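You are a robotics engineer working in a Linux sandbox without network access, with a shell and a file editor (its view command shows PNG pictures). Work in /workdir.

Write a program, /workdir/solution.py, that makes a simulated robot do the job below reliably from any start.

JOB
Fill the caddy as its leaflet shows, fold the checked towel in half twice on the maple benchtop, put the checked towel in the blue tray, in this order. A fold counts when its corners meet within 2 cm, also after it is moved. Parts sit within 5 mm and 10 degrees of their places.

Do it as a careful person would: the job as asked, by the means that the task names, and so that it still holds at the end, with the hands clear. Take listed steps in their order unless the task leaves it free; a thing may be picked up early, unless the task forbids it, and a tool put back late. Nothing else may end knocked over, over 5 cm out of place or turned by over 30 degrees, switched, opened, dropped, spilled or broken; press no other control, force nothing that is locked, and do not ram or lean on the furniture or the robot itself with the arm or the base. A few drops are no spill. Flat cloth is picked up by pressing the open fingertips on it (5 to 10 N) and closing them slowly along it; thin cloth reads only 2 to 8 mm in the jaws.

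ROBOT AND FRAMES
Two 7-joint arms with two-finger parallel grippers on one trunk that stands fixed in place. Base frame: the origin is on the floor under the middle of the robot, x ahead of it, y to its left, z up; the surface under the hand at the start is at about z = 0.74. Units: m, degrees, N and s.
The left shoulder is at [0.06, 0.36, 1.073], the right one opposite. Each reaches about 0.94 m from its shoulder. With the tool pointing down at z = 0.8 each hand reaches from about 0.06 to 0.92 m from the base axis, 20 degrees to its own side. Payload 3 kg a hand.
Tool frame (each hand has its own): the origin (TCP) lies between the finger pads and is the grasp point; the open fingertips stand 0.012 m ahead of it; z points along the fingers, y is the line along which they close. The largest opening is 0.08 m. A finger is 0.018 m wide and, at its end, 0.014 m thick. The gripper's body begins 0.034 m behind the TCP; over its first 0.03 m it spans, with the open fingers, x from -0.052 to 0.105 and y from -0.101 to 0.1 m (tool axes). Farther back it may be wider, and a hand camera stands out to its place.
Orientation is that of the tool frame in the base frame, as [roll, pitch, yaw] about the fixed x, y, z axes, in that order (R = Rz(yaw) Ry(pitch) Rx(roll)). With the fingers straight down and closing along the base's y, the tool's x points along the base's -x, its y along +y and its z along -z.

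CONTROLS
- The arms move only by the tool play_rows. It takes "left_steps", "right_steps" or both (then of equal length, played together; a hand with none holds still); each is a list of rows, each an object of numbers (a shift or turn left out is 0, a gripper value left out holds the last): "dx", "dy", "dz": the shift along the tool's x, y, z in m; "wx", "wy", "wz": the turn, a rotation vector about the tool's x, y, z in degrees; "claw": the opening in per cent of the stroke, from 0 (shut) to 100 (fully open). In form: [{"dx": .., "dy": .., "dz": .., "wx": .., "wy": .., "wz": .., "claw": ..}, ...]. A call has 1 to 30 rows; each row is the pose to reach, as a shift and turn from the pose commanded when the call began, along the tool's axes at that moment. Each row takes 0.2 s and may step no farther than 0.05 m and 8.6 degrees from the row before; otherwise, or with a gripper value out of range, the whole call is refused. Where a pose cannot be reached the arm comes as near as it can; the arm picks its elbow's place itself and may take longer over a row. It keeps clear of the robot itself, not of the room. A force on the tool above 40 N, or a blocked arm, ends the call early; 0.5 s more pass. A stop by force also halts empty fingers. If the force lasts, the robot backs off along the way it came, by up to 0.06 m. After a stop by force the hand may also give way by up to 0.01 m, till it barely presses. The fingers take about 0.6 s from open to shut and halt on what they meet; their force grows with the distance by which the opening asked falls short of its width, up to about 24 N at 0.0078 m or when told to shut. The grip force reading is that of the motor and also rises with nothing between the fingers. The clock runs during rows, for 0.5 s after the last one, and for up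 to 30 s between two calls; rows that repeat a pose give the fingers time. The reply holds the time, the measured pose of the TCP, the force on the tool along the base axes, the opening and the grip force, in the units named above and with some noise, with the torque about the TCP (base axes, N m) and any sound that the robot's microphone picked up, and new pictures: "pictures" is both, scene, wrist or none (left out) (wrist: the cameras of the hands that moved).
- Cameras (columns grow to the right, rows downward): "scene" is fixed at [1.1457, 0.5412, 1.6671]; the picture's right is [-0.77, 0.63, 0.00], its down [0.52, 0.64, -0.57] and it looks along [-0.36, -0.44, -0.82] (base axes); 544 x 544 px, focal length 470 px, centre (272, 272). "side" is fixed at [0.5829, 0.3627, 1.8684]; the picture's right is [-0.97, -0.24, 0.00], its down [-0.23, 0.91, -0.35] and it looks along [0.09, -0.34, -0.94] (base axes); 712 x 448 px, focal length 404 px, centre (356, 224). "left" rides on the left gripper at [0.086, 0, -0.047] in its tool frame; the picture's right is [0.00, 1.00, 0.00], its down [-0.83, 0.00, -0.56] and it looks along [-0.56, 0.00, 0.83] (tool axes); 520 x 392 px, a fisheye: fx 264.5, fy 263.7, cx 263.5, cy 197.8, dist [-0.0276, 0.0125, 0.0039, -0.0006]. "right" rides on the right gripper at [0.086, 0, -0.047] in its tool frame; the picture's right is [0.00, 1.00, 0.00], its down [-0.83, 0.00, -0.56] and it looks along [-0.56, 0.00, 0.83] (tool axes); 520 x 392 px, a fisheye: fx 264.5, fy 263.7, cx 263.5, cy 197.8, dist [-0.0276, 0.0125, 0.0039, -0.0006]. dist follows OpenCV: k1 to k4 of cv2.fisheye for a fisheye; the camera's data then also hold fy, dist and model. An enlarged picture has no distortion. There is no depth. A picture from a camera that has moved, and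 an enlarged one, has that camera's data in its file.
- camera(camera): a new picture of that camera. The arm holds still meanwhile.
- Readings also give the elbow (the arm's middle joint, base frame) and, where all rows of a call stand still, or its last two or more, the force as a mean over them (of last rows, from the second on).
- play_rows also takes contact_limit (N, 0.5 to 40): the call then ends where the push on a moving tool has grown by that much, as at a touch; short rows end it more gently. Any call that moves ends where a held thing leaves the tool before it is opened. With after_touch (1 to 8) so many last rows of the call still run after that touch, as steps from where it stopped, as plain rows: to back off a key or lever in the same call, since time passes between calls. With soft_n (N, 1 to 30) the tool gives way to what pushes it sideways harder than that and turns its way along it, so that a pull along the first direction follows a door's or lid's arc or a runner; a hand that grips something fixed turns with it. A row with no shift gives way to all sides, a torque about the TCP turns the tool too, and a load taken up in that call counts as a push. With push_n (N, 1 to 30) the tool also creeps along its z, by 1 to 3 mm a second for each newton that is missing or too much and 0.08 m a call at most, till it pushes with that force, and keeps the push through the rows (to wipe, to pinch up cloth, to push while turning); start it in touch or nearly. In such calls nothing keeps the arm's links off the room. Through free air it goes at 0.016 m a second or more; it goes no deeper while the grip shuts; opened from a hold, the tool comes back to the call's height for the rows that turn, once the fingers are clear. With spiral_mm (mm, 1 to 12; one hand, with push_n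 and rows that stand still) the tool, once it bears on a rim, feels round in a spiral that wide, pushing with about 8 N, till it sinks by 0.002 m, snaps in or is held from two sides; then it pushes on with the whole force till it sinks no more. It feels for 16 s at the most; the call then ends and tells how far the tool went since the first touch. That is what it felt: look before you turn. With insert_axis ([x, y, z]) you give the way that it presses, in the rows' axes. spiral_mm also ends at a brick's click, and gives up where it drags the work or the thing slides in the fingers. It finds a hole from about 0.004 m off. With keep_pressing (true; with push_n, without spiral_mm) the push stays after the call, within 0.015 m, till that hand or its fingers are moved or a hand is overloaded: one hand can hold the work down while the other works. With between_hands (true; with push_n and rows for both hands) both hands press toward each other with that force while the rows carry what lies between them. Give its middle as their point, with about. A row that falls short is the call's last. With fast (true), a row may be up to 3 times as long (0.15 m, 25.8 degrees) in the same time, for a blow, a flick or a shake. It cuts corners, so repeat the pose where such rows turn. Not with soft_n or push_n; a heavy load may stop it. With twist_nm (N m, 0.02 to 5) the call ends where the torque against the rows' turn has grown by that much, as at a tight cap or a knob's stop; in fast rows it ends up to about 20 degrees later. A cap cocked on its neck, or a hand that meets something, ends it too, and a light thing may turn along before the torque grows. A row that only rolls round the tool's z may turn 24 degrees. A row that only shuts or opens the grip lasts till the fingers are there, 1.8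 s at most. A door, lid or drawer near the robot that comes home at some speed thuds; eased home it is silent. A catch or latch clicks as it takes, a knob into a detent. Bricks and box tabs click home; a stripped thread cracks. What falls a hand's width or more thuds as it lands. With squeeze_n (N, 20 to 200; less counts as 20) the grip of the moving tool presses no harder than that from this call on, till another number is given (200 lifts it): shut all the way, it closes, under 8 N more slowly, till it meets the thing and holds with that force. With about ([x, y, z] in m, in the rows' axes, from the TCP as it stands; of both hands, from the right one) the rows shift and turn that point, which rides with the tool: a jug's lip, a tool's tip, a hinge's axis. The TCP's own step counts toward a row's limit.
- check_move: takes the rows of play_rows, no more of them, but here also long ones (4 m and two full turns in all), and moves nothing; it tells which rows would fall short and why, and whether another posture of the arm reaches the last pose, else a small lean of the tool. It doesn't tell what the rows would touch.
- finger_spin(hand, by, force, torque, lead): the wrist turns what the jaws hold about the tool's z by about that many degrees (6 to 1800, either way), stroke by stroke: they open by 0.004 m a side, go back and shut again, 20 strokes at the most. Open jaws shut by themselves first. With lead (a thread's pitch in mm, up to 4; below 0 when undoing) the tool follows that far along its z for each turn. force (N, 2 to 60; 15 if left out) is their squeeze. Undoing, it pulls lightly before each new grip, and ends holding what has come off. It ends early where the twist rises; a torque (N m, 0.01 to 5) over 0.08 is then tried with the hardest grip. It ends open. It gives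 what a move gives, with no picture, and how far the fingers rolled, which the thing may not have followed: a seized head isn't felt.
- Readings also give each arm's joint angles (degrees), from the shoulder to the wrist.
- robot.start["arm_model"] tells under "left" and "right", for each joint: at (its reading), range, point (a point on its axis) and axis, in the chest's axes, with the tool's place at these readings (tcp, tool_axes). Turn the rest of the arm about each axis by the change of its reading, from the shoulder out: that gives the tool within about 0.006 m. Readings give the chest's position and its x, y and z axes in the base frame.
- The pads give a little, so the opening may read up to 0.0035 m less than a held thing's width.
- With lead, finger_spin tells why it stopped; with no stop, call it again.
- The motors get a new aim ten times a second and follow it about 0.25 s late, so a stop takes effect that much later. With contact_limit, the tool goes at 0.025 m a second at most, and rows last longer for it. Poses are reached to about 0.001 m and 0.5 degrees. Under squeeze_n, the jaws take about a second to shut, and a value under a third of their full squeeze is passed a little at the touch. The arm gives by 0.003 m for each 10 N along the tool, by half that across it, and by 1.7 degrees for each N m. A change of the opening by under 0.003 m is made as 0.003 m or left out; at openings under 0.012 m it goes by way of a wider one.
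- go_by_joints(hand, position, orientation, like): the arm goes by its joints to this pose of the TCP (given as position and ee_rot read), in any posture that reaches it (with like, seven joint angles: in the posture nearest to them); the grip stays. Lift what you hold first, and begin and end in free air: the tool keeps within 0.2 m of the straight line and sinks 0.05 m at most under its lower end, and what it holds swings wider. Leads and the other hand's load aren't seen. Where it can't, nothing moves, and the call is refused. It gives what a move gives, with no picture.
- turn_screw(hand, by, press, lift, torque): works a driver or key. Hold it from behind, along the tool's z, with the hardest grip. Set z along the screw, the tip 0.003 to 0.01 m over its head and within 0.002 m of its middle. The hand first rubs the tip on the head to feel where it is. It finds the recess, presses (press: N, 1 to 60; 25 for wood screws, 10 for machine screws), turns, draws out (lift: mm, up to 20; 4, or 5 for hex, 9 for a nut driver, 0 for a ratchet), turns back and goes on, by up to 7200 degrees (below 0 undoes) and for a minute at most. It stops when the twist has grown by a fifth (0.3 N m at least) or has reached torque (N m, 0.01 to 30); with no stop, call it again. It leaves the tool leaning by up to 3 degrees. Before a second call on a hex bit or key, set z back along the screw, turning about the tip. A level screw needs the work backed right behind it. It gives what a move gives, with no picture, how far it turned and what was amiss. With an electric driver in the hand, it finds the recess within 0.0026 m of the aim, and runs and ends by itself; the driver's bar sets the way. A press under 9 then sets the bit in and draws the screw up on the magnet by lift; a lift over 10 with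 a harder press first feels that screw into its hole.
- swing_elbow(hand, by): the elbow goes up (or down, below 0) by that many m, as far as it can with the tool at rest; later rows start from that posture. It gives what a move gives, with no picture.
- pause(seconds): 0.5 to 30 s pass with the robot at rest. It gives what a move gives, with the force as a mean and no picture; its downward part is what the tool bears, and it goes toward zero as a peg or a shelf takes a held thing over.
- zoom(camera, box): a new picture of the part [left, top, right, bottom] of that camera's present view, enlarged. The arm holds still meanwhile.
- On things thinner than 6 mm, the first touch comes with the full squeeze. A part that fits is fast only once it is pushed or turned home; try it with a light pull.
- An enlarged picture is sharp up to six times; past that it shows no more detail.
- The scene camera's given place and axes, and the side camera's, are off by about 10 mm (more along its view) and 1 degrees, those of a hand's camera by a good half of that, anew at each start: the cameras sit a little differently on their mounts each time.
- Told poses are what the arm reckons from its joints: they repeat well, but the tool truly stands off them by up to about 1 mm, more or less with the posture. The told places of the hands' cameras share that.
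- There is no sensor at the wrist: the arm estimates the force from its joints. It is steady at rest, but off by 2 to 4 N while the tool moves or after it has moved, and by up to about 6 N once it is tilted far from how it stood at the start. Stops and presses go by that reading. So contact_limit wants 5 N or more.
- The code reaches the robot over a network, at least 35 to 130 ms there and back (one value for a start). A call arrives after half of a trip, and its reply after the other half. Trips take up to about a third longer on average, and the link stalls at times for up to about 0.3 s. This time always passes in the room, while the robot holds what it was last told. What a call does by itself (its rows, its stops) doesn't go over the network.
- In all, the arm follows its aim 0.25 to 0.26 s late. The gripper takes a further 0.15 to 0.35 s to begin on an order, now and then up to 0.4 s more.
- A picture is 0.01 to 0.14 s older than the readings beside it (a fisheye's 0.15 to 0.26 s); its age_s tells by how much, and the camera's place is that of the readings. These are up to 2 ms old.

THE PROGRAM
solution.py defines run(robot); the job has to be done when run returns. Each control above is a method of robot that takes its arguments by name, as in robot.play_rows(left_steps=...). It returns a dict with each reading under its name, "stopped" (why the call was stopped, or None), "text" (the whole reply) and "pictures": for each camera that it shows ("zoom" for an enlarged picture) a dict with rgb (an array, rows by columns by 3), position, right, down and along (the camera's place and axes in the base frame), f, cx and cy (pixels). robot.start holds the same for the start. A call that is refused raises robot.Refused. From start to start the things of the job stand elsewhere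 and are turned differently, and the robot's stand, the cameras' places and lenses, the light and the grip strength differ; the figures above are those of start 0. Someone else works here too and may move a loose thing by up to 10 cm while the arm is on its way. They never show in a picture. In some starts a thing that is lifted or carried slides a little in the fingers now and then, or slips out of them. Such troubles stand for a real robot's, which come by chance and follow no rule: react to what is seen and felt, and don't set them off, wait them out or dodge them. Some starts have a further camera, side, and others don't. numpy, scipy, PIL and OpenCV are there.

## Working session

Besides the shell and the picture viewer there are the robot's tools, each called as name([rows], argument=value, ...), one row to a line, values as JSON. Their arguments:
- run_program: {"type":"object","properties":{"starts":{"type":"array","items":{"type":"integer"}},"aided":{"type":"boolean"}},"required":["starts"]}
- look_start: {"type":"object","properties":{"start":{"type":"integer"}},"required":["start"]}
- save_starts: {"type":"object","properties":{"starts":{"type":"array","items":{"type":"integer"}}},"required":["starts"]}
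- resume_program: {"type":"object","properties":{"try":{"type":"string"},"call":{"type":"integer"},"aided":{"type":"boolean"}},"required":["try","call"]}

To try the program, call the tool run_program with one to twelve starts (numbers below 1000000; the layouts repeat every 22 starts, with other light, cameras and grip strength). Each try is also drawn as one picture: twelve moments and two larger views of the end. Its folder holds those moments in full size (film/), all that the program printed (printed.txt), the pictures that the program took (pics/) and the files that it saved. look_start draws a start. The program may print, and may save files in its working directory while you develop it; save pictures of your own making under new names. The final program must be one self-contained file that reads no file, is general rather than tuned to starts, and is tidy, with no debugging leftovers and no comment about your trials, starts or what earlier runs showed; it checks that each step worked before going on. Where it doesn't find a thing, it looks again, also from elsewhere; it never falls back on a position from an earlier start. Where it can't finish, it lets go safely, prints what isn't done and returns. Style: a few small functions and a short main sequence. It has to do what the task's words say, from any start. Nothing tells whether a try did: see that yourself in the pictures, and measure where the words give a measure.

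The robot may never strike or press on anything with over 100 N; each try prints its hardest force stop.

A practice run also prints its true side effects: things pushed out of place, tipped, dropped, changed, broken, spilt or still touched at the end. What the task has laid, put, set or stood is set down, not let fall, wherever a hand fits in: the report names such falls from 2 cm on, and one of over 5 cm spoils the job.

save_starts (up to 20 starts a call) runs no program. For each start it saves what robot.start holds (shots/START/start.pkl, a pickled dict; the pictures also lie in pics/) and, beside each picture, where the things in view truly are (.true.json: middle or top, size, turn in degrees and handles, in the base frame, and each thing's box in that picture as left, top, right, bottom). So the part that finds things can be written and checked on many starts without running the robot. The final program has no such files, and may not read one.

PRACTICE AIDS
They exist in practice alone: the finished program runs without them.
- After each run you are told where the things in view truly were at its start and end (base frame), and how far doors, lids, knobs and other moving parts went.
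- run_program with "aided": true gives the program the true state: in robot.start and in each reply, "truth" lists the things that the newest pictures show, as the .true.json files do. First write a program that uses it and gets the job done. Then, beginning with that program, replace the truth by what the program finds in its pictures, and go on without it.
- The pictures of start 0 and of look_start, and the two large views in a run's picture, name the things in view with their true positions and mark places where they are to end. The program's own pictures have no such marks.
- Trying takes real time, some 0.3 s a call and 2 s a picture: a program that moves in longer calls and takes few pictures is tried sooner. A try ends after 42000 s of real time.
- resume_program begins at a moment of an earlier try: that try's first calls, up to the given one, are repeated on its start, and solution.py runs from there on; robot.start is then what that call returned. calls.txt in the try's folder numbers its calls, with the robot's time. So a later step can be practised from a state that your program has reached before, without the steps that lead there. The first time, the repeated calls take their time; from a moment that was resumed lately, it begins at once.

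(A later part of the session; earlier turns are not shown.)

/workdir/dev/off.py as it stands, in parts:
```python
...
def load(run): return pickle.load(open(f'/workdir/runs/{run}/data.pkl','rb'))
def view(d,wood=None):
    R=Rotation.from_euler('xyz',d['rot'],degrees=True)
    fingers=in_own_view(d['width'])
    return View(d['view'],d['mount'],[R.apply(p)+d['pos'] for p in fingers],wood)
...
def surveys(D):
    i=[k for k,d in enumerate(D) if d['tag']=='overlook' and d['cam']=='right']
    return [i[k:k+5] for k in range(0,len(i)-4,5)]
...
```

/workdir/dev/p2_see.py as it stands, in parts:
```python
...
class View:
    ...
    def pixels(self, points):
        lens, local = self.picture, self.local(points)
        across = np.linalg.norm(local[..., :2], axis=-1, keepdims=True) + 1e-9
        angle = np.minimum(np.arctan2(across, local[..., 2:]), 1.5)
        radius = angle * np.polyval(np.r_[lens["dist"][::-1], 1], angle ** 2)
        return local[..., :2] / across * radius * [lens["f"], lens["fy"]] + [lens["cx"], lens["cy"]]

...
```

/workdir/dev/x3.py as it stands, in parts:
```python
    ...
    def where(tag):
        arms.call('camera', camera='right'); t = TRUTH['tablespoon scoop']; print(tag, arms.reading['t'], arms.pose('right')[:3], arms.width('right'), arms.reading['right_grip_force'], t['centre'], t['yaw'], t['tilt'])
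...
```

run_program(starts=[1,3,5,7,8,10,12,16], aided=true)

```text
start 1: the program ran to its end; ended at 171 s after 70 calls; force stops 0; side effects: none; picture: runs/089_start1/film.png
truly, at the start (base frame, m): seasoning caddy middle [0.838, -0.261, 0.753], turned -85.0 degrees; wholegrain mustard pot middle [0.705, -0.28, 0.778], turned -72.0 degrees; cayenne tin middle [0.695, -0.071, 0.779], turned -66.0 degrees; cornstarch shaker middle [0.713, -0.38, 0.783], turned -80.0 degrees; small salt shaker middle [0.694, -0.204, 0.774], turned -77.0 degrees; tablespoon scoop middle [0.626, -0.34, 0.75], turned -76.0 degrees; teaspoon scoop middle [0.616, -0.163, 0.748], turned -85.0 degrees; checked towel middle [0.767, 0.066, 0.745], its own corners [[0.588, 0.21, 0.744], [0.809, 0.107, 0.763], [0.916, -0.11, 0.741], [0.9, 0.207, 0.741]], 65% lying open; maple benchtop top [0.93, 0.0, 0.74], turned -90.0 degrees; linen tray top [0.862, 0.413, 0.744], turned -119.0 degrees
truly, at the end (base frame, m): seasoning caddy middle [0.838, -0.261, 0.753], turned -85.0 degrees; wholegrain mustard pot middle [0.86, -0.168, 0.784], turned -82.0 degrees; cayenne tin middle [0.735, -0.14, 0.763], turned -11.0 degrees; cornstarch shaker middle [0.713, -0.38, 0.783], turned -80.0 degrees; small salt shaker middle [0.689, -0.198, 0.774], turned -75.0 degrees; tablespoon scoop middle [0.626, -0.34, 0.75], turned -76.0 degrees; teaspoon scoop middle [0.616, -0.163, 0.748], turned -85.0 degrees; checked towel middle [0.767, 0.066, 0.745], its own corners [[0.588, 0.21, 0.744], [0.809, 0.107, 0.763], [0.916, -0.11, 0.741], [0.9, 0.207, 0.741]], 65% lying open; maple benchtop top [0.93, 0.0, 0.74], turned -90.0 degrees; linen tray top [0.862, 0.413, 0.744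], turned -119.0 degrees
Looking again: harness drop.
Looking again: harness drop.
FAILED the right hand fell short
real 344 sim 171.3

start 3: the program ran to its end; ended at 1106 s after 331 calls; force stops 0; side effects: none; picture: runs/089_start3/film.png
truly, at the start (base frame, m): seasoning caddy middle [0.837, -0.319, 0.753], turned -80.0 degrees; wholegrain mustard pot middle [0.697, -0.28, 0.778], turned -114.0 degrees; cayenne tin middle [0.709, -0.11, 0.779], turned -46.0 degrees; cornstarch shaker middle [0.671, -0.402, 0.783], turned -80.0 degrees; small salt shaker middle [0.681, -0.201, 0.774], turned -84.0 degrees; tablespoon scoop middle [0.606, -0.319, 0.75], turned -92.0 degrees; teaspoon scoop middle [0.603, -0.184, 0.748], turned -118.0 degrees; checked towel middle [0.767, 0.066, 0.745], its own corners [[0.588, 0.21, 0.744], [0.809, 0.107, 0.763], [0.916, -0.11, 0.741], [0.9, 0.207, 0.741]], 65% lying open; maple benchtop top [0.93, 0.0, 0.74], turned -90.0 degrees; linen tray top [0.817, 0.377, 0.744], turned -87.0 degrees; blue tray middle [0.817, 0.377, 0.75], turned -87.0 degrees
truly, at the end (base frame, m): seasoning caddy middle [0.837, -0.319, 0.753], turned -80.0 degrees; wholegrain mustard pot middle [0.692, -0.322, 0.767], turned -63.0 degrees; cayenne tin middle [0.709, -0.11, 0.779], turned -46.0 degrees; cornstarch shaker middle [0.671, -0.402, 0.783], turned -80.0 degrees; small salt shaker middle [0.681, -0.201, 0.774], turned -84.0 degrees; tablespoon scoop middle [0.606, -0.319, 0.75], turned -92.0 degrees; teaspoon scoop middle [0.603, -0.184, 0.748], turned -118.0 degrees; checked towel middle [0.767, 0.066, 0.745], its own corners [[0.588, 0.21, 0.744], [0.809, 0.107, 0.763], [0.916, -0.11, 0.741],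 [0.9, 0.207, 0.741]], 65% lying open; maple benchtop top [0.93, 0.0, 0.74], turned -90.0 degrees; linen tray top [0.817, 0.377, 0.744], turned -87.0 degrees; seasoning leaflet middle [1.122, -0.277, 0.873], turned -90.0 degrees; blue tray middle [0.817, 0.377, 0.75], turned -87.0 degrees
Looking again: harness drop.
Looking again: the caddy or the mustard pot was not seen.
Looking again: the hand cannot get at the mustard pot.
Looking again: the fingers missed the mustard pot.
Looking again: the caddy or the mustard pot was not seen.
Looking again: the caddy or the mustard pot was not seen.
Looking again: the caddy or the mustard pot was not seen.
Looking again: the caddy or the mustard pot was not seen.
Looking again: the caddy or the mustard pot was not seen.
Looking again: the caddy or the mustard pot was not seen.
Looking again: the caddy or the mustard pot was not seen.
Looking again: the caddy or the mustard pot was not seen.
Looking again: the caddy or the mustard pot was not seen.
Looking again: the caddy or the mustard pot was not seen.
Looking again: the caddy or the mustard pot was not seen.
Looking again: the caddy or the mustard pot was not seen.
Looking again: the caddy or the mustard pot was not seen.
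Looking again: the caddy or the mustard pot was not seen.
Looking again: the caddy or the mustard pot was not seen.
Looking again: the caddy or the mustard pot was not seen.
Looking again: the caddy or the mustard pot was not seen.
Looking again: the caddy or the mustard pot was not seen.
Looking again: the caddy or the mustard pot was not seen.
Looking again: the caddy or the mustard pot was not seen.
FAILED not in the caddy: mustard pot, cayenne tin, cornstarch shaker, salt shaker, tablespoon, teaspoon
real 1598 sim 1106.3

start 5: the program ran to its end; ended at 1155 s after 546 calls; force stops 0; side effects: none; picture: runs/089_start5/film.png
truly, at the start (base frame, m): seasoning caddy middle [0.848, -0.282, 0.753], turned -81.0 degrees; wholegrain mustard pot middle [0.704, -0.285, 0.778], turned -104.0 degrees; cayenne tin middle [0.664, -0.042, 0.779], turned -100.0 degrees; cornstarch shaker middle [0.664, -0.399, 0.783], turned -84.0 degrees; small salt shaker middle [0.723, -0.211, 0.774], turned -81.0 degrees; tablespoon scoop middle [0.582, -0.285, 0.75], turned -104.0 degrees; teaspoon scoop middle [0.651, -0.176, 0.748], turned -73.0 degrees; checked towel middle [0.767, 0.067, 0.745], its own corners [[0.588, 0.21, 0.744], [0.809, 0.107, 0.763], [0.916, -0.11, 0.741], [0.9, 0.208, 0.741]], 65% lying open; maple benchtop top [0.93, 0.0, 0.74], turned -90.0 degrees; linen tray top [0.749, 0.403, 0.744], turned -82.0 degrees; blue tray middle [0.749, 0.403, 0.75], turned -82.0 degrees
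truly, at the end (base frame, m): seasoning caddy middle [0.848, -0.282, 0.753], turned -81.0 degrees; wholegrain mustard pot middle [0.863, -0.187, 0.784], turned -95.0 degrees; cayenne tin middle [0.711, -0.132, 0.762], turned -180.0 degrees; cornstarch shaker middle [0.664, -0.399, 0.783], turned -84.0 degrees; small salt shaker middle [0.723, -0.211, 0.774], turned -81.0 degrees; tablespoon scoop middle [0.582, -0.285, 0.75], turned -104.0 degrees; teaspoon scoop middle [0.651, -0.176, 0.748], turned -73.0 degrees; checked towel middle [0.767, 0.066, 0.745], its own corners [[0.588, 0.21, 0.744], [0.809, 0.107, 0.763], [0.917, -0.111, 0.741], [0.9, 0.208, 0.741]], 66% lying open; maple benchtop top [0.93, 0.0, 0.74], turned -90.0 degrees; linen tray top [0.749, 0.403, 0.744], turned -82.0 degrees; blue tray middle [0.749, 0.403, 0.75], turned -82.0 degrees; seasoning leaflet middle [1.12, -0.216, 0.873], turned -83.0 degrees
Looking again: the mustard pot is not where it should be.
Looking again: harness drop.
Looking again: harness drop.
FAILED not in the caddy: cayenne tin, cornstarch shaker, salt shaker, tablespoon, teaspoon
real 1252 sim 1155.2

start 7: the program ran to its end; ended at 962 s after 324 calls; force stops 0; side effects: none; picture: runs/089_start7/film.png
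truly, at the start (base frame, m): seasoning caddy middle [0.837, -0.329, 0.753], turned -87.0 degrees; wholegrain mustard pot middle [0.716, -0.293, 0.778], turned -95.0 degrees; cayenne tin middle [0.696, -0.191, 0.779], turned -79.0 degrees; cornstarch shaker middle [0.683, -0.403, 0.783], turned -62.0 degrees; small salt shaker middle [0.812, -0.12, 0.774], turned -103.0 degrees; tablespoon scoop middle [0.609, -0.322, 0.75], turned -99.0 degrees; teaspoon scoop middle [0.662, -0.043, 0.748], turned -107.0 degrees; checked towel middle [0.767, 0.066, 0.745], its own corners [[0.588, 0.21, 0.744], [0.809, 0.107, 0.763], [0.916, -0.11, 0.741], [0.9, 0.207, 0.741]], 65% lying open; maple benchtop top [0.93, 0.0, 0.74], turned -90.0 degrees; linen tray top [0.757, 0.422, 0.744], turned -62.0 degrees
truly, at the end (base frame, m): seasoning caddy middle [0.837, -0.329, 0.753], turned -87.0 degrees; wholegrain mustard pot middle [0.715, -0.298, 0.766], turned 135.0 degrees; cayenne tin middle [0.696, -0.191, 0.779], turned -79.0 degrees; cornstarch shaker middle [0.683, -0.403, 0.783], turned -62.0 degrees; small salt shaker middle [0.812, -0.12, 0.774], turned -103.0 degrees; tablespoon scoop middle [0.609, -0.322, 0.75], turned -99.0 degrees; teaspoon scoop middle [0.662, -0.043, 0.748], turned -107.0 degrees; checked towel middle [0.767, 0.066, 0.745], its own corners [[0.588, 0.21, 0.744], [0.809, 0.107, 0.763], [0.916, -0.11, 0.741], [0.9, 0.207, 0.741]], 65% lying open; maple benchtop top [0.93, 0.0, 0.74], turned -90.0 degrees; linen tray top [0.757, 0.422, 0.744], turned -62.0 degrees; seasoning leaflet middle [1.103, -0.259, 0.873], turned -73.0 degrees; blue tray middle [0.757, 0.422, 0.75], turned -62.0 degrees
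Looking again: harness drop.
Looking again: the caddy or the mustard pot was not seen.
Looking again: the caddy or the mustard pot was not seen.
Looking again: the caddy or the mustard pot was not seen.
Looking again: the caddy or the mustard pot was not seen.
Looking again: the caddy or the mustard pot was not seen.
Looking again: the caddy or the mustard pot was not seen.
Looking again: the caddy or the mustard pot was not seen.
Looking again: the caddy or the mustard pot was not seen.
Looking again: the caddy or the mustard pot was not seen.
Looking again: the caddy or the mustard pot was not seen.
Looking again: the caddy or the mustard pot was not seen.
Looking again: the caddy or the mustard pot was not seen.
Looking again: the caddy or the mustard pot was not seen.
Looking again: the caddy or the mustard pot was not seen.
Looking again: the caddy or the mustard pot was not seen.
Looking again: the caddy or the mustard pot was not seen.
Looking again: the caddy or the mustard pot was not seen.
Looking again: the caddy or the mustard pot was not seen.
Looking again: the caddy or the mustard pot was not seen.
Looking again: the caddy or the mustard pot was not seen.
Looking again: the caddy or the mustard pot was not seen.
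Looking again: the caddy or the mustard pot was not seen.
Looking again: the caddy or the mustard pot was not seen.
FAILED not in the caddy: mustard pot, cayenne tin, cornstarch shaker, salt shaker, tablespoon, teaspoon
real 1347 sim 962.2

start 8: the program ran to its end; ended at 1011 s after 349 calls; force stops 0; side effects: none; picture: runs/089_start8/film.png
truly, at the start (base frame, m): seasoning caddy middle [0.836, -0.345, 0.753], turned -82.0 degrees; wholegrain mustard pot middle [0.785, -0.16, 0.778], turned -90.0 degrees; cayenne tin middle [0.701, -0.166, 0.779], turned -105.0 degrees; cornstarch shaker middle [0.674, -0.402, 0.783], turned -63.0 degrees; small salt shaker middle [0.698, -0.263, 0.774], turned -95.0 degrees; tablespoon scoop middle [0.581, -0.304, 0.75], turned -91.0 degrees; teaspoon scoop middle [0.572, -0.102, 0.748], turned -85.0 degrees; checked towel middle [0.767, 0.066, 0.745], its own corners [[0.588, 0.21, 0.744], [0.809, 0.107, 0.763], [0.916, -0.11, 0.741], [0.9, 0.207, 0.741]], 65% lying open; maple benchtop top [0.93, 0.0, 0.74], turned -90.0 degrees; linen tray top [0.836, 0.436, 0.744], turned -103.0 degrees
truly, at the end (base frame, m): seasoning caddy middle [0.836, -0.345, 0.753], turned -82.0 degrees; wholegrain mustard pot middle [0.754, -0.14, 0.766], turned -137.0 degrees; cayenne tin middle [0.687, -0.156, 0.779], turned -68.0 degrees; cornstarch shaker middle [0.674, -0.402, 0.783], turned -63.0 degrees; small salt shaker middle [0.698, -0.263, 0.774], turned -95.0 degrees; tablespoon scoop middle [0.581, -0.304, 0.75], turned -91.0 degrees; teaspoon scoop middle [0.572, -0.102, 0.748], turned -85.0 degrees; checked towel middle [0.767, 0.066, 0.745], its own corners [[0.588, 0.21, 0.744], [0.809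, 0.107, 0.763], [0.916, -0.11, 0.741], [0.9, 0.207, 0.741]], 65% lying open; maple benchtop top [0.93, 0.0, 0.74], turned -90.0 degrees; linen tray top [0.836, 0.436, 0.744], turned -103.0 degrees; seasoning leaflet middle [1.131, -0.185, 0.873], turned -73.0 degrees; blue tray middle [0.836, 0.436, 0.75], turned -103.0 degrees
Looking again: harness drop.
Looking again: the caddy or the mustard pot was not seen.
Looking again: the caddy or the mustard pot was not seen.
Looking again: the caddy or the mustard pot was not seen.
Looking again: the caddy or the mustard pot was not seen.
Looking again: the caddy or the mustard pot was not seen.
Looking again: the caddy or the mustard pot was not seen.
Looking again: the caddy or the mustard pot was not seen.
Looking again: the mustard pot is not where it should be.
Looking again: the caddy or the mustard pot was not seen.
Looking again: the mustard pot is not where it should be.
Looking again: the caddy or the mustard pot was not seen.
Looking again: the caddy or the mustard pot was not seen.
Looking again: the mustard pot is not where it should be.
Looking again: the caddy or the mustard pot was not seen.
Looking again: something is in the way to the mustard pot.
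Looking again: the mustard pot is not where it should be.
Looking again: something is in the way to the mustard pot.
Looking again: the caddy or the mustard pot was not seen.
Looking again: the caddy or the mustard pot was not seen.
Looking again: the caddy or the mustard pot was not seen.
Looking again: the hand cannot get at the mustard pot.
Looking again: something is in the way to the mustard pot.
Looking again: the caddy or the mustard pot was not seen.
FAILED not in the caddy: mustard pot, cayenne tin, cornstarch shaker, salt shaker, tablespoon, teaspoon
real 1372 sim 1010.9

start 10: the program ran to its end; ended at 919 s after 360 calls; force stops 0; side effects: none; picture: runs/089_start10/film.png
truly, at the start (base frame, m): seasoning caddy middle [0.854, -0.351, 0.753], turned -99.0 degrees; wholegrain mustard pot middle [0.697, -0.291, 0.778], turned -103.0 degrees; cayenne tin middle [0.721, -0.172, 0.779], turned -51.0 degrees; cornstarch shaker middle [0.711, -0.374, 0.783], turned -102.0 degrees; small salt shaker middle [0.793, -0.12, 0.774], turned -110.0 degrees; tablespoon scoop middle [0.61, -0.28, 0.75], turned -79.0 degrees; teaspoon scoop middle [0.629, -0.079, 0.748], turned -57.0 degrees; checked towel middle [0.767, 0.066, 0.745], its own corners [[0.588, 0.21, 0.744], [0.809, 0.107, 0.763], [0.916, -0.11, 0.741], [0.9, 0.207, 0.741]], 65% lying open; maple benchtop top [0.93, 0.0, 0.74], turned -90.0 degrees; linen tray top [0.713, 0.406, 0.744], turned -87.0 degrees; blue tray middle [0.713, 0.406, 0.75], turned -87.0 degrees
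truly, at the end (base frame, m): seasoning caddy middle [0.854, -0.351, 0.753], turned -99.0 degrees; wholegrain mustard pot middle [0.651, -0.51, 0.767], turned 179.0 degrees; cayenne tin middle [0.721, -0.172, 0.779], turned -51.0 degrees; cornstarch shaker middle [0.711, -0.383, 0.783], turned -100.0 degrees; small salt shaker middle [0.793, -0.12, 0.774], turned -110.0 degrees; tablespoon scoop middle [0.61, -0.28, 0.75], turned -79.0 degrees; teaspoon scoop middle [0.629, -0.079, 0.748], turned -57.0 degrees; checked towel middle [0.767, 0.066, 0.745], its own corners [[0.588, 0.21, 0.744], [0.809, 0.107, 0.763], [0.916, -0.11, 0.741], [0.9, 0.207, 0.741]], 65% lying open; maple benchtop top [0.93, 0.0, 0.74], turned -90.0 degrees; linen tray top [0.713, 0.406, 0.744], turned -87.0 degrees; blue tray middle [0.713, 0.406, 0.75], turned -87.0 degrees; seasoning leaflet middle [1.152, -0.312, 0.873], turned -74.0 degrees
Looking again: harness drop.
Looking again: the caddy or the mustard pot was not seen.
Looking again: something is in the way to the mustard pot.
Looking again: the caddy or the mustard pot was not seen.
Looking again: the caddy or the mustard pot was not seen.
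Looking again: the caddy or the mustard pot was not seen.
Looking again: something is in the way to the mustard pot.
Looking again: the caddy or the mustard pot was not seen.
Looking again: something is in the way to the mustard pot.
Looking again: something is in the way to the mustard pot.
Looking again: the caddy or the mustard pot was not seen.
Looking again: the caddy or the mustard pot was not seen.
Looking again: something is in the way to the mustard pot.
Looking again: the caddy or the mustard pot was not seen.
Looking again: the caddy or the mustard pot was not seen.
Looking again: the caddy or the mustard pot was not seen.
Looking again: the caddy or the mustard pot was not seen.
Looking again: the caddy or the mustard pot was not seen.
Looking again: the caddy or the mustard pot was not seen.
Looking again: the caddy or the mustard pot was not seen.
Looking again: the caddy or the mustard pot was not seen.
Looking again: the caddy or the mustard pot was not seen.
Looking again: the caddy or the mustard pot was not seen.
FAILED not in the caddy: mustard pot, cayenne tin, cornstarch shaker, salt shaker, tablespoon, teaspoon
real 1236 sim 918.5

start 12: the program ran to its end; ended at 944 s after 324 calls; force stops 0; side effects: none; picture: runs/089_start12/film.png
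truly, at the start (base frame, m): seasoning caddy middle [0.841, -0.286, 0.753], turned -84.0 degrees; wholegrain mustard pot middle [0.705, -0.287, 0.778], turned -95.0 degrees; cayenne tin middle [0.663, -0.083, 0.779], turned -65.0 degrees; cornstarch shaker middle [0.688, -0.367, 0.783], turned -100.0 degrees; small salt shaker middle [0.695, -0.195, 0.774], turned -77.0 degrees; tablespoon scoop middle [0.575, -0.206, 0.75], turned -91.0 degrees; teaspoon scoop middle [0.591, -0.087, 0.748], turned -116.0 degrees; checked towel middle [0.767, 0.066, 0.745], its own corners [[0.588, 0.21, 0.744], [0.809, 0.107, 0.763], [0.916, -0.11, 0.741], [0.9, 0.207, 0.741]], 65% lying open; maple benchtop top [0.93, 0.0, 0.74], turned -90.0 degrees; linen tray top [0.806, 0.405, 0.744], turned -85.0 degrees; blue tray middle [0.806, 0.405, 0.75], turned -85.0 degrees
truly, at the end (base frame, m): seasoning caddy middle [0.841, -0.286, 0.753], turned -84.0 degrees; wholegrain mustard pot middle [0.701, -0.255, 0.767], turned -82.0 degrees; cayenne tin middle [0.663, -0.083, 0.779], turned -65.0 degrees; cornstarch shaker middle [0.688, -0.367, 0.783], turned -100.0 degrees; small salt shaker middle [0.695, -0.195, 0.774], turned -77.0 degrees; tablespoon scoop middle [0.575, -0.206, 0.75], turned -91.0 degrees; teaspoon scoop middle [0.591, -0.087, 0.748], turned -116.0 degrees; checked towel middle [0.767, 0.066, 0.745], its own corners [[0.588, 0.21, 0.744], [0.809, 0.107, 0.763], [0.916, -0.11, 0.741], [0.9, 0.207, 0.741]], 65% lying open; maple benchtop top [0.93, 0.0, 0.74], turned -90.0 degrees; linen tray top [0.806, 0.405, 0.744], turned -85.0 degrees; blue tray middle [0.806, 0.405, 0.75], turned -85.0 degrees; seasoning leaflet middle [1.161, -0.218, 0.873], turned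 -102.0 degrees
Looking again: harness drop.
Looking again: the caddy or the mustard pot was not seen.
Looking again: the caddy or the mustard pot was not seen.
Looking again: the caddy or the mustard pot was not seen.
Looking again: the caddy or the mustard pot was not seen.
Looking again: the caddy or the mustard pot was not seen.
Looking again: the caddy or the mustard pot was not seen.
Looking again: the caddy or the mustard pot was not seen.
Looking again: the caddy or the mustard pot was not seen.
Looking again: the caddy or the mustard pot was not seen.
Looking again: the caddy or the mustard pot was not seen.
Looking again: the caddy or the mustard pot was not seen.
Looking again: the caddy or the mustard pot was not seen.
Looking again: the caddy or the mustard pot was not seen.
Looking again: the caddy or the mustard pot was not seen.
Looking again: the caddy or the mustard pot was not seen.
Looking again: the caddy or the mustard pot was not seen.
Looking again: the caddy or the mustard pot was not seen.
Looking again: the caddy or the mustard pot was not seen.
Looking again: the caddy or the mustard pot was not seen.
Looking again: the caddy or the mustard pot was not seen.
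Looking again: the caddy or the mustard pot was not seen.
Looking again: the caddy or the mustard pot was not seen.
Looking again: the caddy or the mustard pot was not seen.
FAILED not in the caddy: mustard pot, cayenne tin, cornstarch shaker, salt shaker, tablespoon, teaspoon
real 1284 sim 944.0

start 16: the program ran to its end; ended at 1333 s after 499 calls; force stops 1, the hardest at 40 N; side effects: none; picture: runs/089_start16/film.png
truly, at the start (base frame, m): seasoning caddy middle [0.857, -0.326, 0.753], turned -75.0 degrees; wholegrain mustard pot middle [0.697, -0.275, 0.778], turned -86.0 degrees; cayenne tin middle [0.673, -0.079, 0.779], turned -98.0 degrees; cornstarch shaker middle [0.681, -0.409, 0.783], turned -89.0 degrees; small salt shaker middle [0.714, -0.198, 0.774], turned -81.0 degrees; tablespoon scoop middle [0.58, -0.286, 0.75], turned -93.0 degrees; teaspoon scoop middle [0.587, -0.128, 0.748], turned -72.0 degrees; checked towel middle [0.767, 0.067, 0.745], its own corners [[0.588, 0.21, 0.744], [0.809, 0.107, 0.763], [0.916, -0.11, 0.741], [0.9, 0.208, 0.741]], 65% lying open; maple benchtop top [0.93, 0.0, 0.74], turned -90.0 degrees; linen tray top [0.806, 0.4, 0.744], turned -111.0 degrees
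truly, at the end (base frame, m): seasoning caddy middle [0.857, -0.326, 0.753], turned -75.0 degrees; wholegrain mustard pot middle [0.863, -0.231, 0.784], turned -94.0 degrees; cayenne tin middle [0.646, -0.193, 0.762], turned -4.0 degrees; cornstarch shaker middle [0.681, -0.409, 0.783], turned -89.0 degrees; small salt shaker middle [0.715, -0.198, 0.774], turned -74.0 degrees; tablespoon scoop middle [0.58, -0.286, 0.75], turned -93.0 degrees; teaspoon scoop middle [0.587, -0.128, 0.748], turned -72.0 degrees; checked towel middle [0.767, 0.067, 0.745], its own corners [[0.588, 0.21, 0.744], [0.809, 0.107, 0.763], [0.916, -0.11, 0.741], [0.9, 0.208, 0.741]], 65% lying open; maple benchtop top [0.93, 0.0, 0.74], turned -90.0 degrees; linen tray top [0.806, 0.4, 0.744], turned -111.0 degrees; blue tray middle [0.806, 0.4, 0.75], turned -111.0 degrees
Looking again: harness drop.
Looking again: harness drop.
Looking again: something is in the way to the cayenne tin.
Looking again: something is in the way to the cayenne tin.
Looking again: something is in the way to the cayenne tin.
Looking again: something is in the way to the cayenne tin.
Looking again: something is in the way to the cayenne tin.
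Looking again: something is in the way to the cayenne tin.
Looking again: something is in the way to the cayenne tin.
Looking again: something is in the way to the cayenne tin.
Looking again: something is in the way to the cayenne tin.
Looking again: something is in the way to the cayenne tin.
Looking again: something is in the way to the cayenne tin.
Looking again: something is in the way to the cayenne tin.
Looking again: something is in the way to the cayenne tin.
Looking again: something is in the way to the cayenne tin.
Looking again: something is in the way to the cayenne tin.
Looking again: something is in the way to the cayenne tin.
Looking again: something is in the way to the cayenne tin.
Looking again: something is in the way to the cayenne tin.
FAILED not in the caddy: cayenne tin, cornstarch shaker, salt shaker, tablespoon, teaspoon
real 1663 sim 1333.3
```

```bash
cd /workdir; for s in 1 5 16; do echo "== $s"; grep -E "STATE|plan_move|^   lower|TOPPLE|!!|find_lid|TEXT|stopped.*40" runs/089_start$s/note.txt | head -32 | sed 's/  */ /g; s/mustard pot/M/; s/cayenne tin/C/' | cut -c1-260 | awk '/lower/{printf " L%s",$2; next} {printf "\n%s",$0}'; echo; done
cat > dev/t36.py <<'E'
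exec(open('/workdir/dev/off.py').read())
def crop(D,i,name,size=190):
    v=view(D[i]); c=np.array(D[i]['truth'][name]['centre']); p=v.pixels(c); half=0.07*264/np.linalg.norm(c-v.picture['position']); s=size/(2*half)
    return cv2.warpAffine(np.ascontiguousarray(v.picture['rgb'][...,::-1]),np.array([[s,0,-(p[0]-half)*s],[0,s,-(p[1]-half)*s]]),(size,size),flags=cv2.INTER_CUBIC)
rows=[]
for r in (3,7,10,12):
    D=load(f'089_start{r}'); rows.append([crop(D,i,'wholegrain mustard pot') for i in surveys(D)[2]])
cv2.imwrite('/workdir/view/m.png',np.vstack([np.hstack(r) for r in rows]))
E
python dev/t36.py
```

```text
== 1

 STATE M [ 0.704 -0.281 0. 0. 0. 0. ] ([0.705, -0.28, 0.778], -72.0, 0)
 plan_move M [ 0.704 -0.281 0.799 -30. 15. 0. ] [ 0.858 -0.17 0.805 -24.46 15. 0. ] L0.0
 TOPPLE M 255
 STATE M [ 0.725 -0.225 0. 0. 0. 0. ] ([0.726, -0.224, 0.778], -77.0, 0)
 plan_move M [ 0.725 -0.225 0.799 0. 15. 0. ] [ 0.858 -0.17 0.805 -4.452 15. 0. ] L0.5 L5.6
 STATE C [ 0.694 -0.072 0. 113.393 0. 0. ] ([0.695, -0.071, 0.779], -66.0, 0)
 plan_move C [ 0.694 -0.072 0.809 203.393 5. 0. ] [ 0.865 -0.233 0.815 5.765 5. 0. ] L-0.1
 TOPPLE C 102
69 ['overlook', 'survey'] TEXT t: 170.3
 !! fill_caddy the right hand fell short
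== 5

 STATE M [ 0.704 -0.284 0. 0. 0. 0. ] ([0.704, -0.285, 0.778], -104.0, 0)
 plan_move M [ 0.704 -0.284 0.799 20. 15. 0. ] [ 0.863 -0.187 0.805 19.589 15. 0. ]
 !! confirm the M is not where it should be
 STATE M [ 0.663 -0.34 0. 0. 0. 0. ] ([0.663, -0.341, 0.778], -106.0, 0)
 plan_move M [ 0.663 -0.34 0.799 -60. 15. 0. ] [ 0.863 -0.187 0.805 -30.474 15. 0. ] L-0.3
 TOPPLE M 357
 STATE M [ 0.609 -0.321 0. 0. 0. 0. ] ([0.609, -0.321, 0.778], -94.0, 0)
 plan_move M [ 0.609 -0.321 0.799 0. 15. 0. ] [ 0.862 -0.187 0.805 -0.426 15. 0. ] L-0.3 L4.8
 STATE C [ 0.664 -0.041 0. 78.064 0. 0. ] ([0.664, -0.042, 0.779], -100.0, 0)
 plan_move C [ 0.664 -0.041 0.809 168.064 10. 0. ] [ 0.874 -0.251 0.815 9.613 10. 0. ] L0.6
 TOPPLE C 195
 STATE C [ 0.686 0.022 0.021 186.327 90. 90. ] ([0.648, 0.016, 0.763], -84.0, 91)
 plan_move C [ 0.648 0.018 0.765 186.327 -5. 0. ] [ 0.71 -0.131 0.765 90. -5. 0. ] L-0.2 L11.2
 STATE C [ 0.709 -0.169 0.021 89.75 90. 90. ] ([0.71, -0.132, 0.762], 180.0, 90)
 plan_move C [ 0.71 -0.13 0.765 89.75 -5. 0. ] [ 0.71 -0.131 0.765 90. -5. 0. ] L0.7 L12.6
 STATE C [ 0.71 -0.169 0.021 90.25 90. 90. ] ([0.71, -0.132, 0.762], -180.0, 90)
 plan_move C [ 0.71 -0.13 0.765 90.25 -5. 0. ] [ 0.71 -0.131 0.765 90. -5. 0. ] L0.0 L11.6
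 STATE C [ 0.71 -0.17 0.021 90.465 90. 90. ] ([0.71, -0.133, 0.762], -180.0, 90)
 plan_move C [ 0.71 -0.131 0.765 90.465 -5. 0. ] [ 0.71 -0.131 0.765 90. -5. 0. ] L0.3 L12.0
 STATE C [ 0.71 -0.169 0.021 90.006 90. 90. ] ([0.711, -0.132, 0.762], 180.0, 90)
== 16

 STATE M [ 0.696 -0.275 0. 0. 0. 0. ] ([0.697, -0.275, 0.778], -86.0, 0)
 plan_move M [ 0.696 -0.275 0.799 20. 10. 0. ] [ 0.862 -0.231 0.805 15.413 10. 0. ] L0.4
 TOPPLE M 131
 STATE M [ 0.712 -0.319 0. 0. 0. 0. ] ([0.712, -0.32, 0.778], -90.0, 0)
 plan_move M [ 0.712 -0.319 0.799 30. 10. 0. ] [ 0.861 -0.231 0.805 25.391 10. 0. ] L0.5 L5.1
 STATE C [ 0.672 -0.078 0. 82.159 0. 0. ] ([0.673, -0.079, 0.779], -98.0, 0)
 plan_move C [ 0.672 -0.078 0.809 172.159 10. 0. ] [ 0.879 -0.293 0.815 15.598 10. 0. ] L-0.3
 TOPPLE C 200
 STATE C [ 0.702 -0.069 0.021 186.844 90. 90. ] ([0.664, -0.074, 0.762], -83.0, 90)
 plan_move C [ 0.663 -0.074 0.765 186.844 -25. 15. ] [ 0.65 -0.191 0.765 90. -25. 15. ] L0.0 L12.8
 STATE C [ 0.656 -0.231 0.021 97.072 90. 90. ] ([0.651, -0.192, 0.762], -173.0, 90)
 plan_move C [ 0.648 -0.17 0.765 97.072 -45. 0. ] [ 0.656 -0.231 0.801 97.072 45. 0. ]
102 look 30 right ['promise', 'find_lid']
104 look 31 right ['promise', 'find_lid']
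 find_lid C 97.07204724846653 277.07204724846656
 plan_move C [ 0.651 -0.192 0.765 -82.928 -5. -15. ] [ 0.65 -0.191 0.765 90. -5. -15. ] L0.2 L36.7
 STATE C [ 0.646 -0.229 0.021 91.715 90. 90. ] ([0.644, -0.19, 0.762], 2.0, 90)
 plan_move C [ 0.644 -0.168 0.765 91.715 -45. 0. ] [ 0.646 -0.229 0.801 91.715 45. 0. ]
130 look 39 right ['promise', 'find_lid']
132 look 40 right ['promise', 'find_lid']
 find_lid C 91.71540896949942 271.71540896949944
 plan_move C [ 0.644 -0.19 0.765 91.715 10. 15. ] [ 0.65 -0.191 0.765 -90. 10. 15. ] L-0.2 L36.7
```

View /workdir/view/m.png

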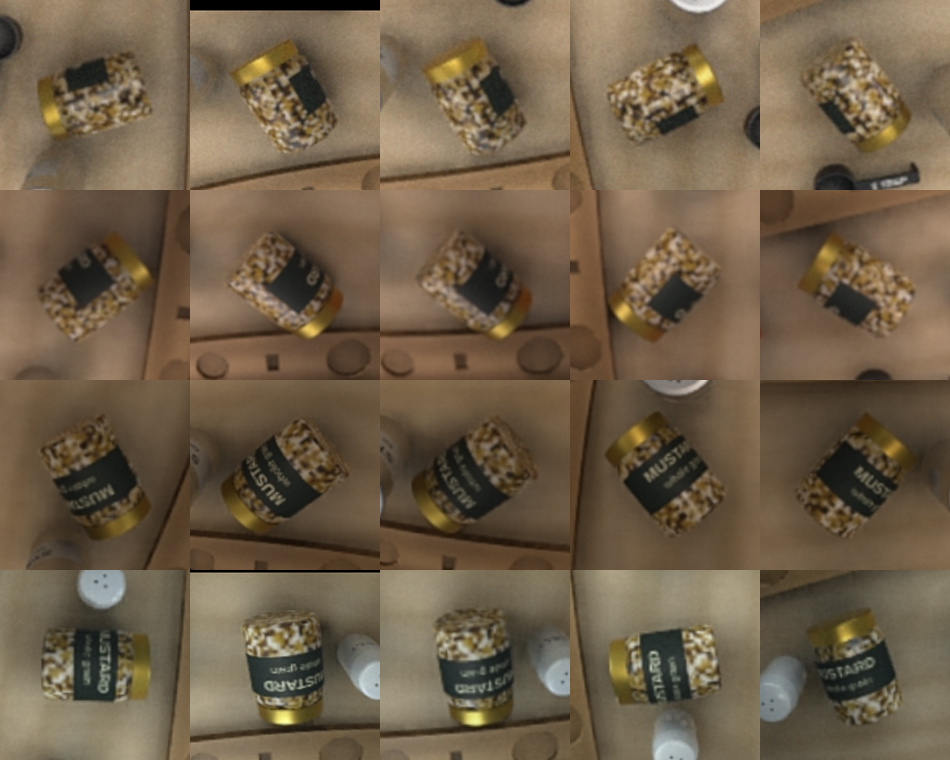

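```bash
cd /workdir && grep -A14 "TEXT" runs/089_start1/note.txt | cut -c1-200 | head -16; tail -8 runs/089_start1/calls.txt | cut -c1-260; cat > dev/t39.py <<'E'
exec(open('/workdir/dev/off.py').read())
import copy
def plain(v,k):
    w=copy.copy(v); w.logs=cv2.morphologyEx(np.nan_to_num(v.logs,nan=9),cv2.MORPH_OPEN,cv2.getStructuringElement(cv2.MORPH_ELLIPSE,(k,k)))+0*v.logs; return w
def crop(D,i,name,k,size=190):
    v=plain(view(D[i]),k); c=np.array(D[i]['truth'][name]['centre']); p=v.pixels(c); half=0.07*264/np.linalg.norm(c-v.picture['position']); s=size/(2*half)
    im=np.clip(np.exp(np.nan_to_num(v.logs))-10,0,255).astype(np.uint8)
    return cv2.warpAffine(np.ascontiguousarray(im[...,::-1]),np.array([[s,0,-(p[0]-half)*s],[0,s,-(p[1]-half)*s]]),(size,size),flags=cv2.INTER_CUBIC)
rows=[]
for r in ('089_start3','089_start7','089_start10','088_start8'):
    D=load(r); S=surveys(D)[2]; rows.append([crop(D,i,'wholegrain mustard pot',k) for k in (7,11,15) for i in S[:2]])
cv2.imwrite('/workdir/view/m.png',np.vstack([np.hstack(r) for r in rows]))
E
python dev/t39.py
```

```text
69 ['overlook', 'survey'] TEXT t: 170.3
left_position: [0.5, 0.4493, 1.0301]
left_ee_rot: [180.0, 0.0, 180.0]
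left_contact_force: [-0.2, -2.4, -1.2]
left_torque: [0.15, 0.0, -0.08]
left_gripper_width: 0.0799
left_grip_force: 0.1
left_joint angles: [-14.4, -14.1, 2.9, 140.6, 0.9, 53.4, -12.1]
left_elbow: [0.0639, 0.3571, 1.4]
right_position: [0.6808, -0.0749, 0.9346]
right_ee_rot: [135.4, 9.0, -8.8]
right_contact_force: [0.4, -1.3, 0.8]
right_torque: [0.27, 0.34, -0.22]
right_gripper_width: 0.0799
right_grip_force: 0.0
63 159.4 s play_rows
64 161.0 s play_rows
65 162.7 s pause
66 164.5 s play_rows
67 165.9 s play_rows
68 168.4 s play_rows
69 170.3 s play_rows
70 171.3 s go_by_joints
```

View /workdir/view/m.png

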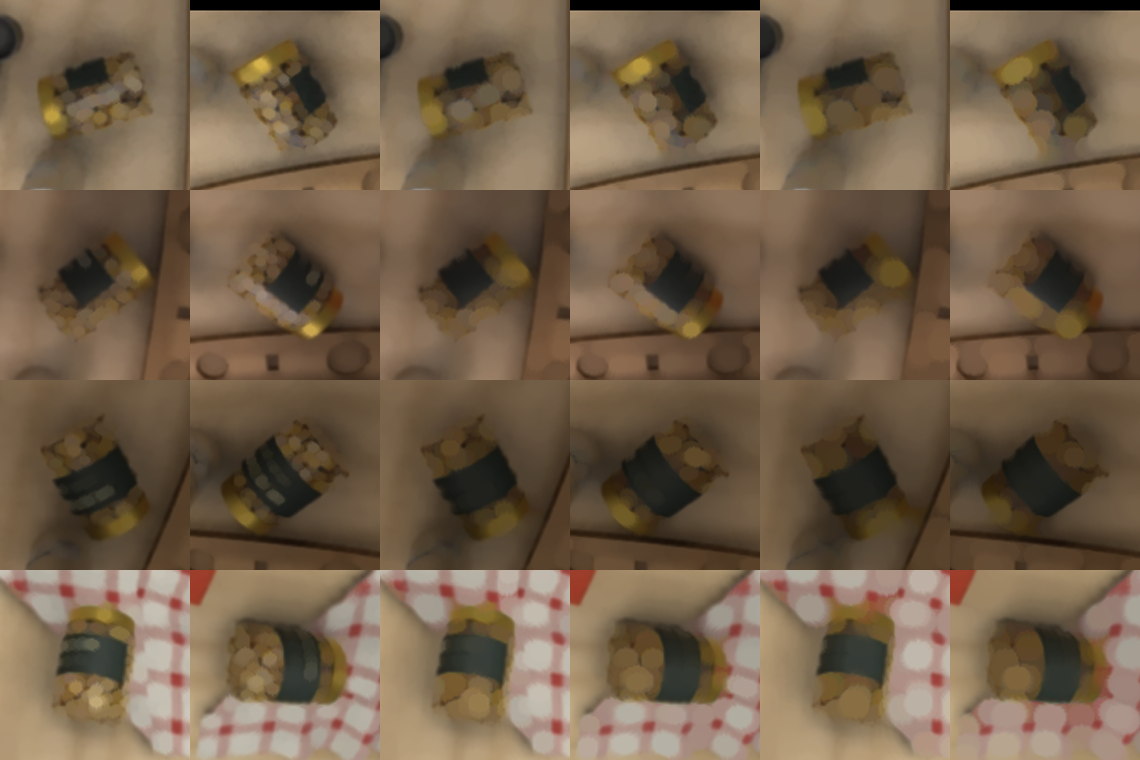

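```bash
cd /workdir && cat > dev/t39.py <<'E'
exec(open('/workdir/dev/off.py').read())
import copy
def plain(v,k):
    w=copy.copy(v); red=np.where(np.isfinite(v.logs[...,0]),v.logs[...,0],np.float32(v.wood[0])); K=cv2.getStructuringElement(cv2.MORPH_ELLIPSE,(k,k))
    T=cv2.morphologyEx(red,cv2.MORPH_CLOSE,K)-cv2.morphologyEx(red,cv2.MORPH_OPEN,K)
    blue=v.logs[...,2]-v.logs[...,1]-v.wood[2]; redn=v.logs[...,0]-v.logs[...,1]-v.wood[1]
    return v,np.clip(np.nan_to_num(np.dstack([T/0.5,(-blue-0.1)/0.2,(-redn-0.12)/0.1])),0,1)
def crop(D,i,name,k,size=190):
    v,m=plain(view(D[i],view(D[0]).wood),k); c=np.array(D[i]['truth'][name]['centre']); p=v.pixels(c); half=0.08*264/np.linalg.norm(c-v.picture['position']); s=size/(2*half)
    im=(m*255).astype(np.uint8)
    return cv2.warpAffine(np.ascontiguousarray(im[...,::-1]),np.array([[s,0,-(p[0]-half)*s],[0,s,-(p[1]-half)*s]]),(size,size),flags=cv2.INTER_CUBIC)
rows=[]
for r in ('089_start3','089_start7','089_start10','088_start8'):
    D=load(r); S=surveys(D)[2]; rows.append([crop(D,i,'wholegrain mustard pot',k) for k in (7,11,15) for i in S[:2]])
cv2.imwrite('/workdir/view/m.png',np.vstack([np.hstack(r) for r in rows]))
E
python dev/t39.py; grep -A24 "TEXT" runs/089_start1/note.txt | tail -9 | cut -c1-200; grep DROP runs/089_start1/note.txt
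```

```text
left_elbow: [0.0639, 0.3571, 1.4]
right_position: [0.6808, -0.0749, 0.9346]
right_ee_rot: [135.4, 9.0, -8.8]
right_contact_force: [0.4, -1.3, 0.8]
right_torque: [0.27, 0.34, -0.22]
right_gripper_width: 0.0799
right_grip_force: 0.0
right_j
   !! fill_caddy the right hand fell short
   DROP mustard pot topple [  0.721  -0.269   0.821 -36.134  -0.156 -44.698]
   DROP cayenne tin topple [  0.68   -0.065   0.821 196.095  12.827 -49.183]
```

View /workdir/view/m.png

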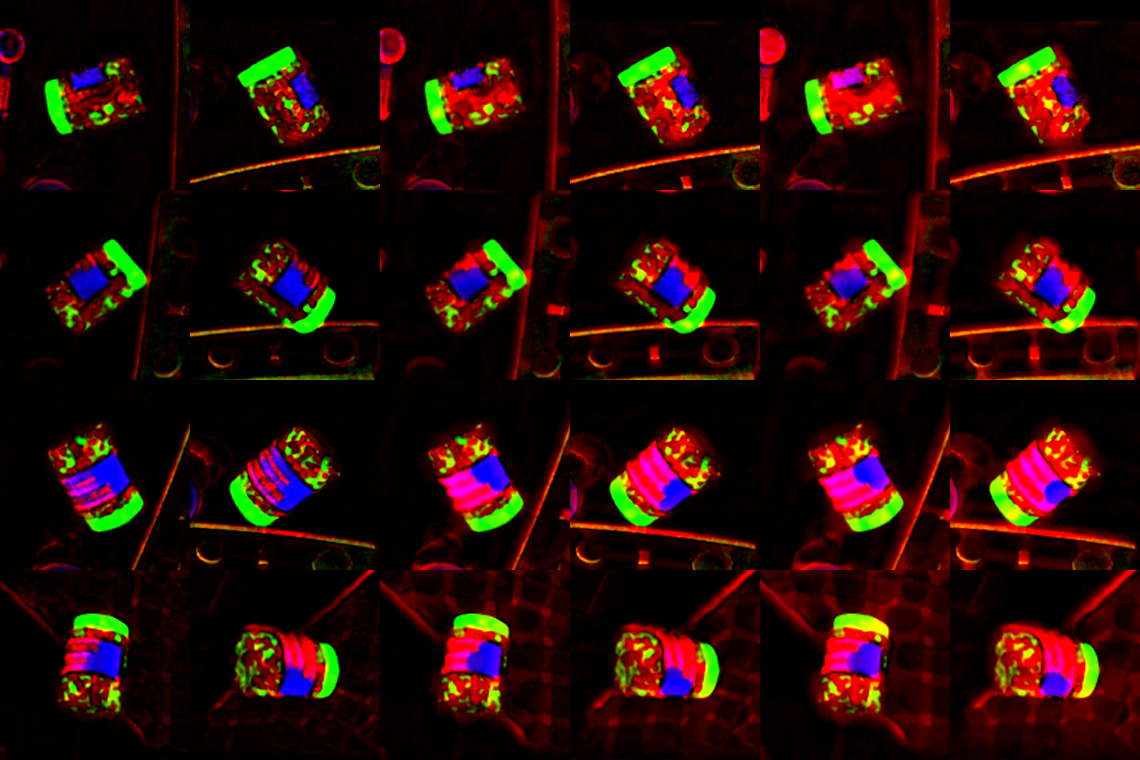

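```bash
cd /workdir && cat > dev/t36.py <<'E'
exec(open('/workdir/dev/off.py').read())
def crop(D,i,name,size=280):
    v=view(D[i]); c=np.array(D[i]['truth'][name]['centre']); p=v.pixels(c); half=0.055*264/np.linalg.norm(c-v.picture['position']); s=size/(2*half)
    return cv2.warpAffine(np.ascontiguousarray(v.picture['rgb'][...,::-1]),np.array([[s,0,-(p[0]-half)*s],[0,s,-(p[1]-half)*s]]),(size,size),flags=cv2.INTER_CUBIC)
D=load('089_start16'); E=load('089_start5'); n='cayenne tin'; S=surveys(E)
rows=[[crop(D,i,n) for i in (30,31,39,40)],[crop(D,i,n) for i in (25,27,32,33)],[crop(E,i,n) for i in (S[5][0],S[5][1],S[5][4],S[5][4]+1)]]
cv2.imwrite('/workdir/view/m.png',np.vstack([np.hstack(r) for r in rows]))
E
python dev/t36.py
```

```text
(no output)
```

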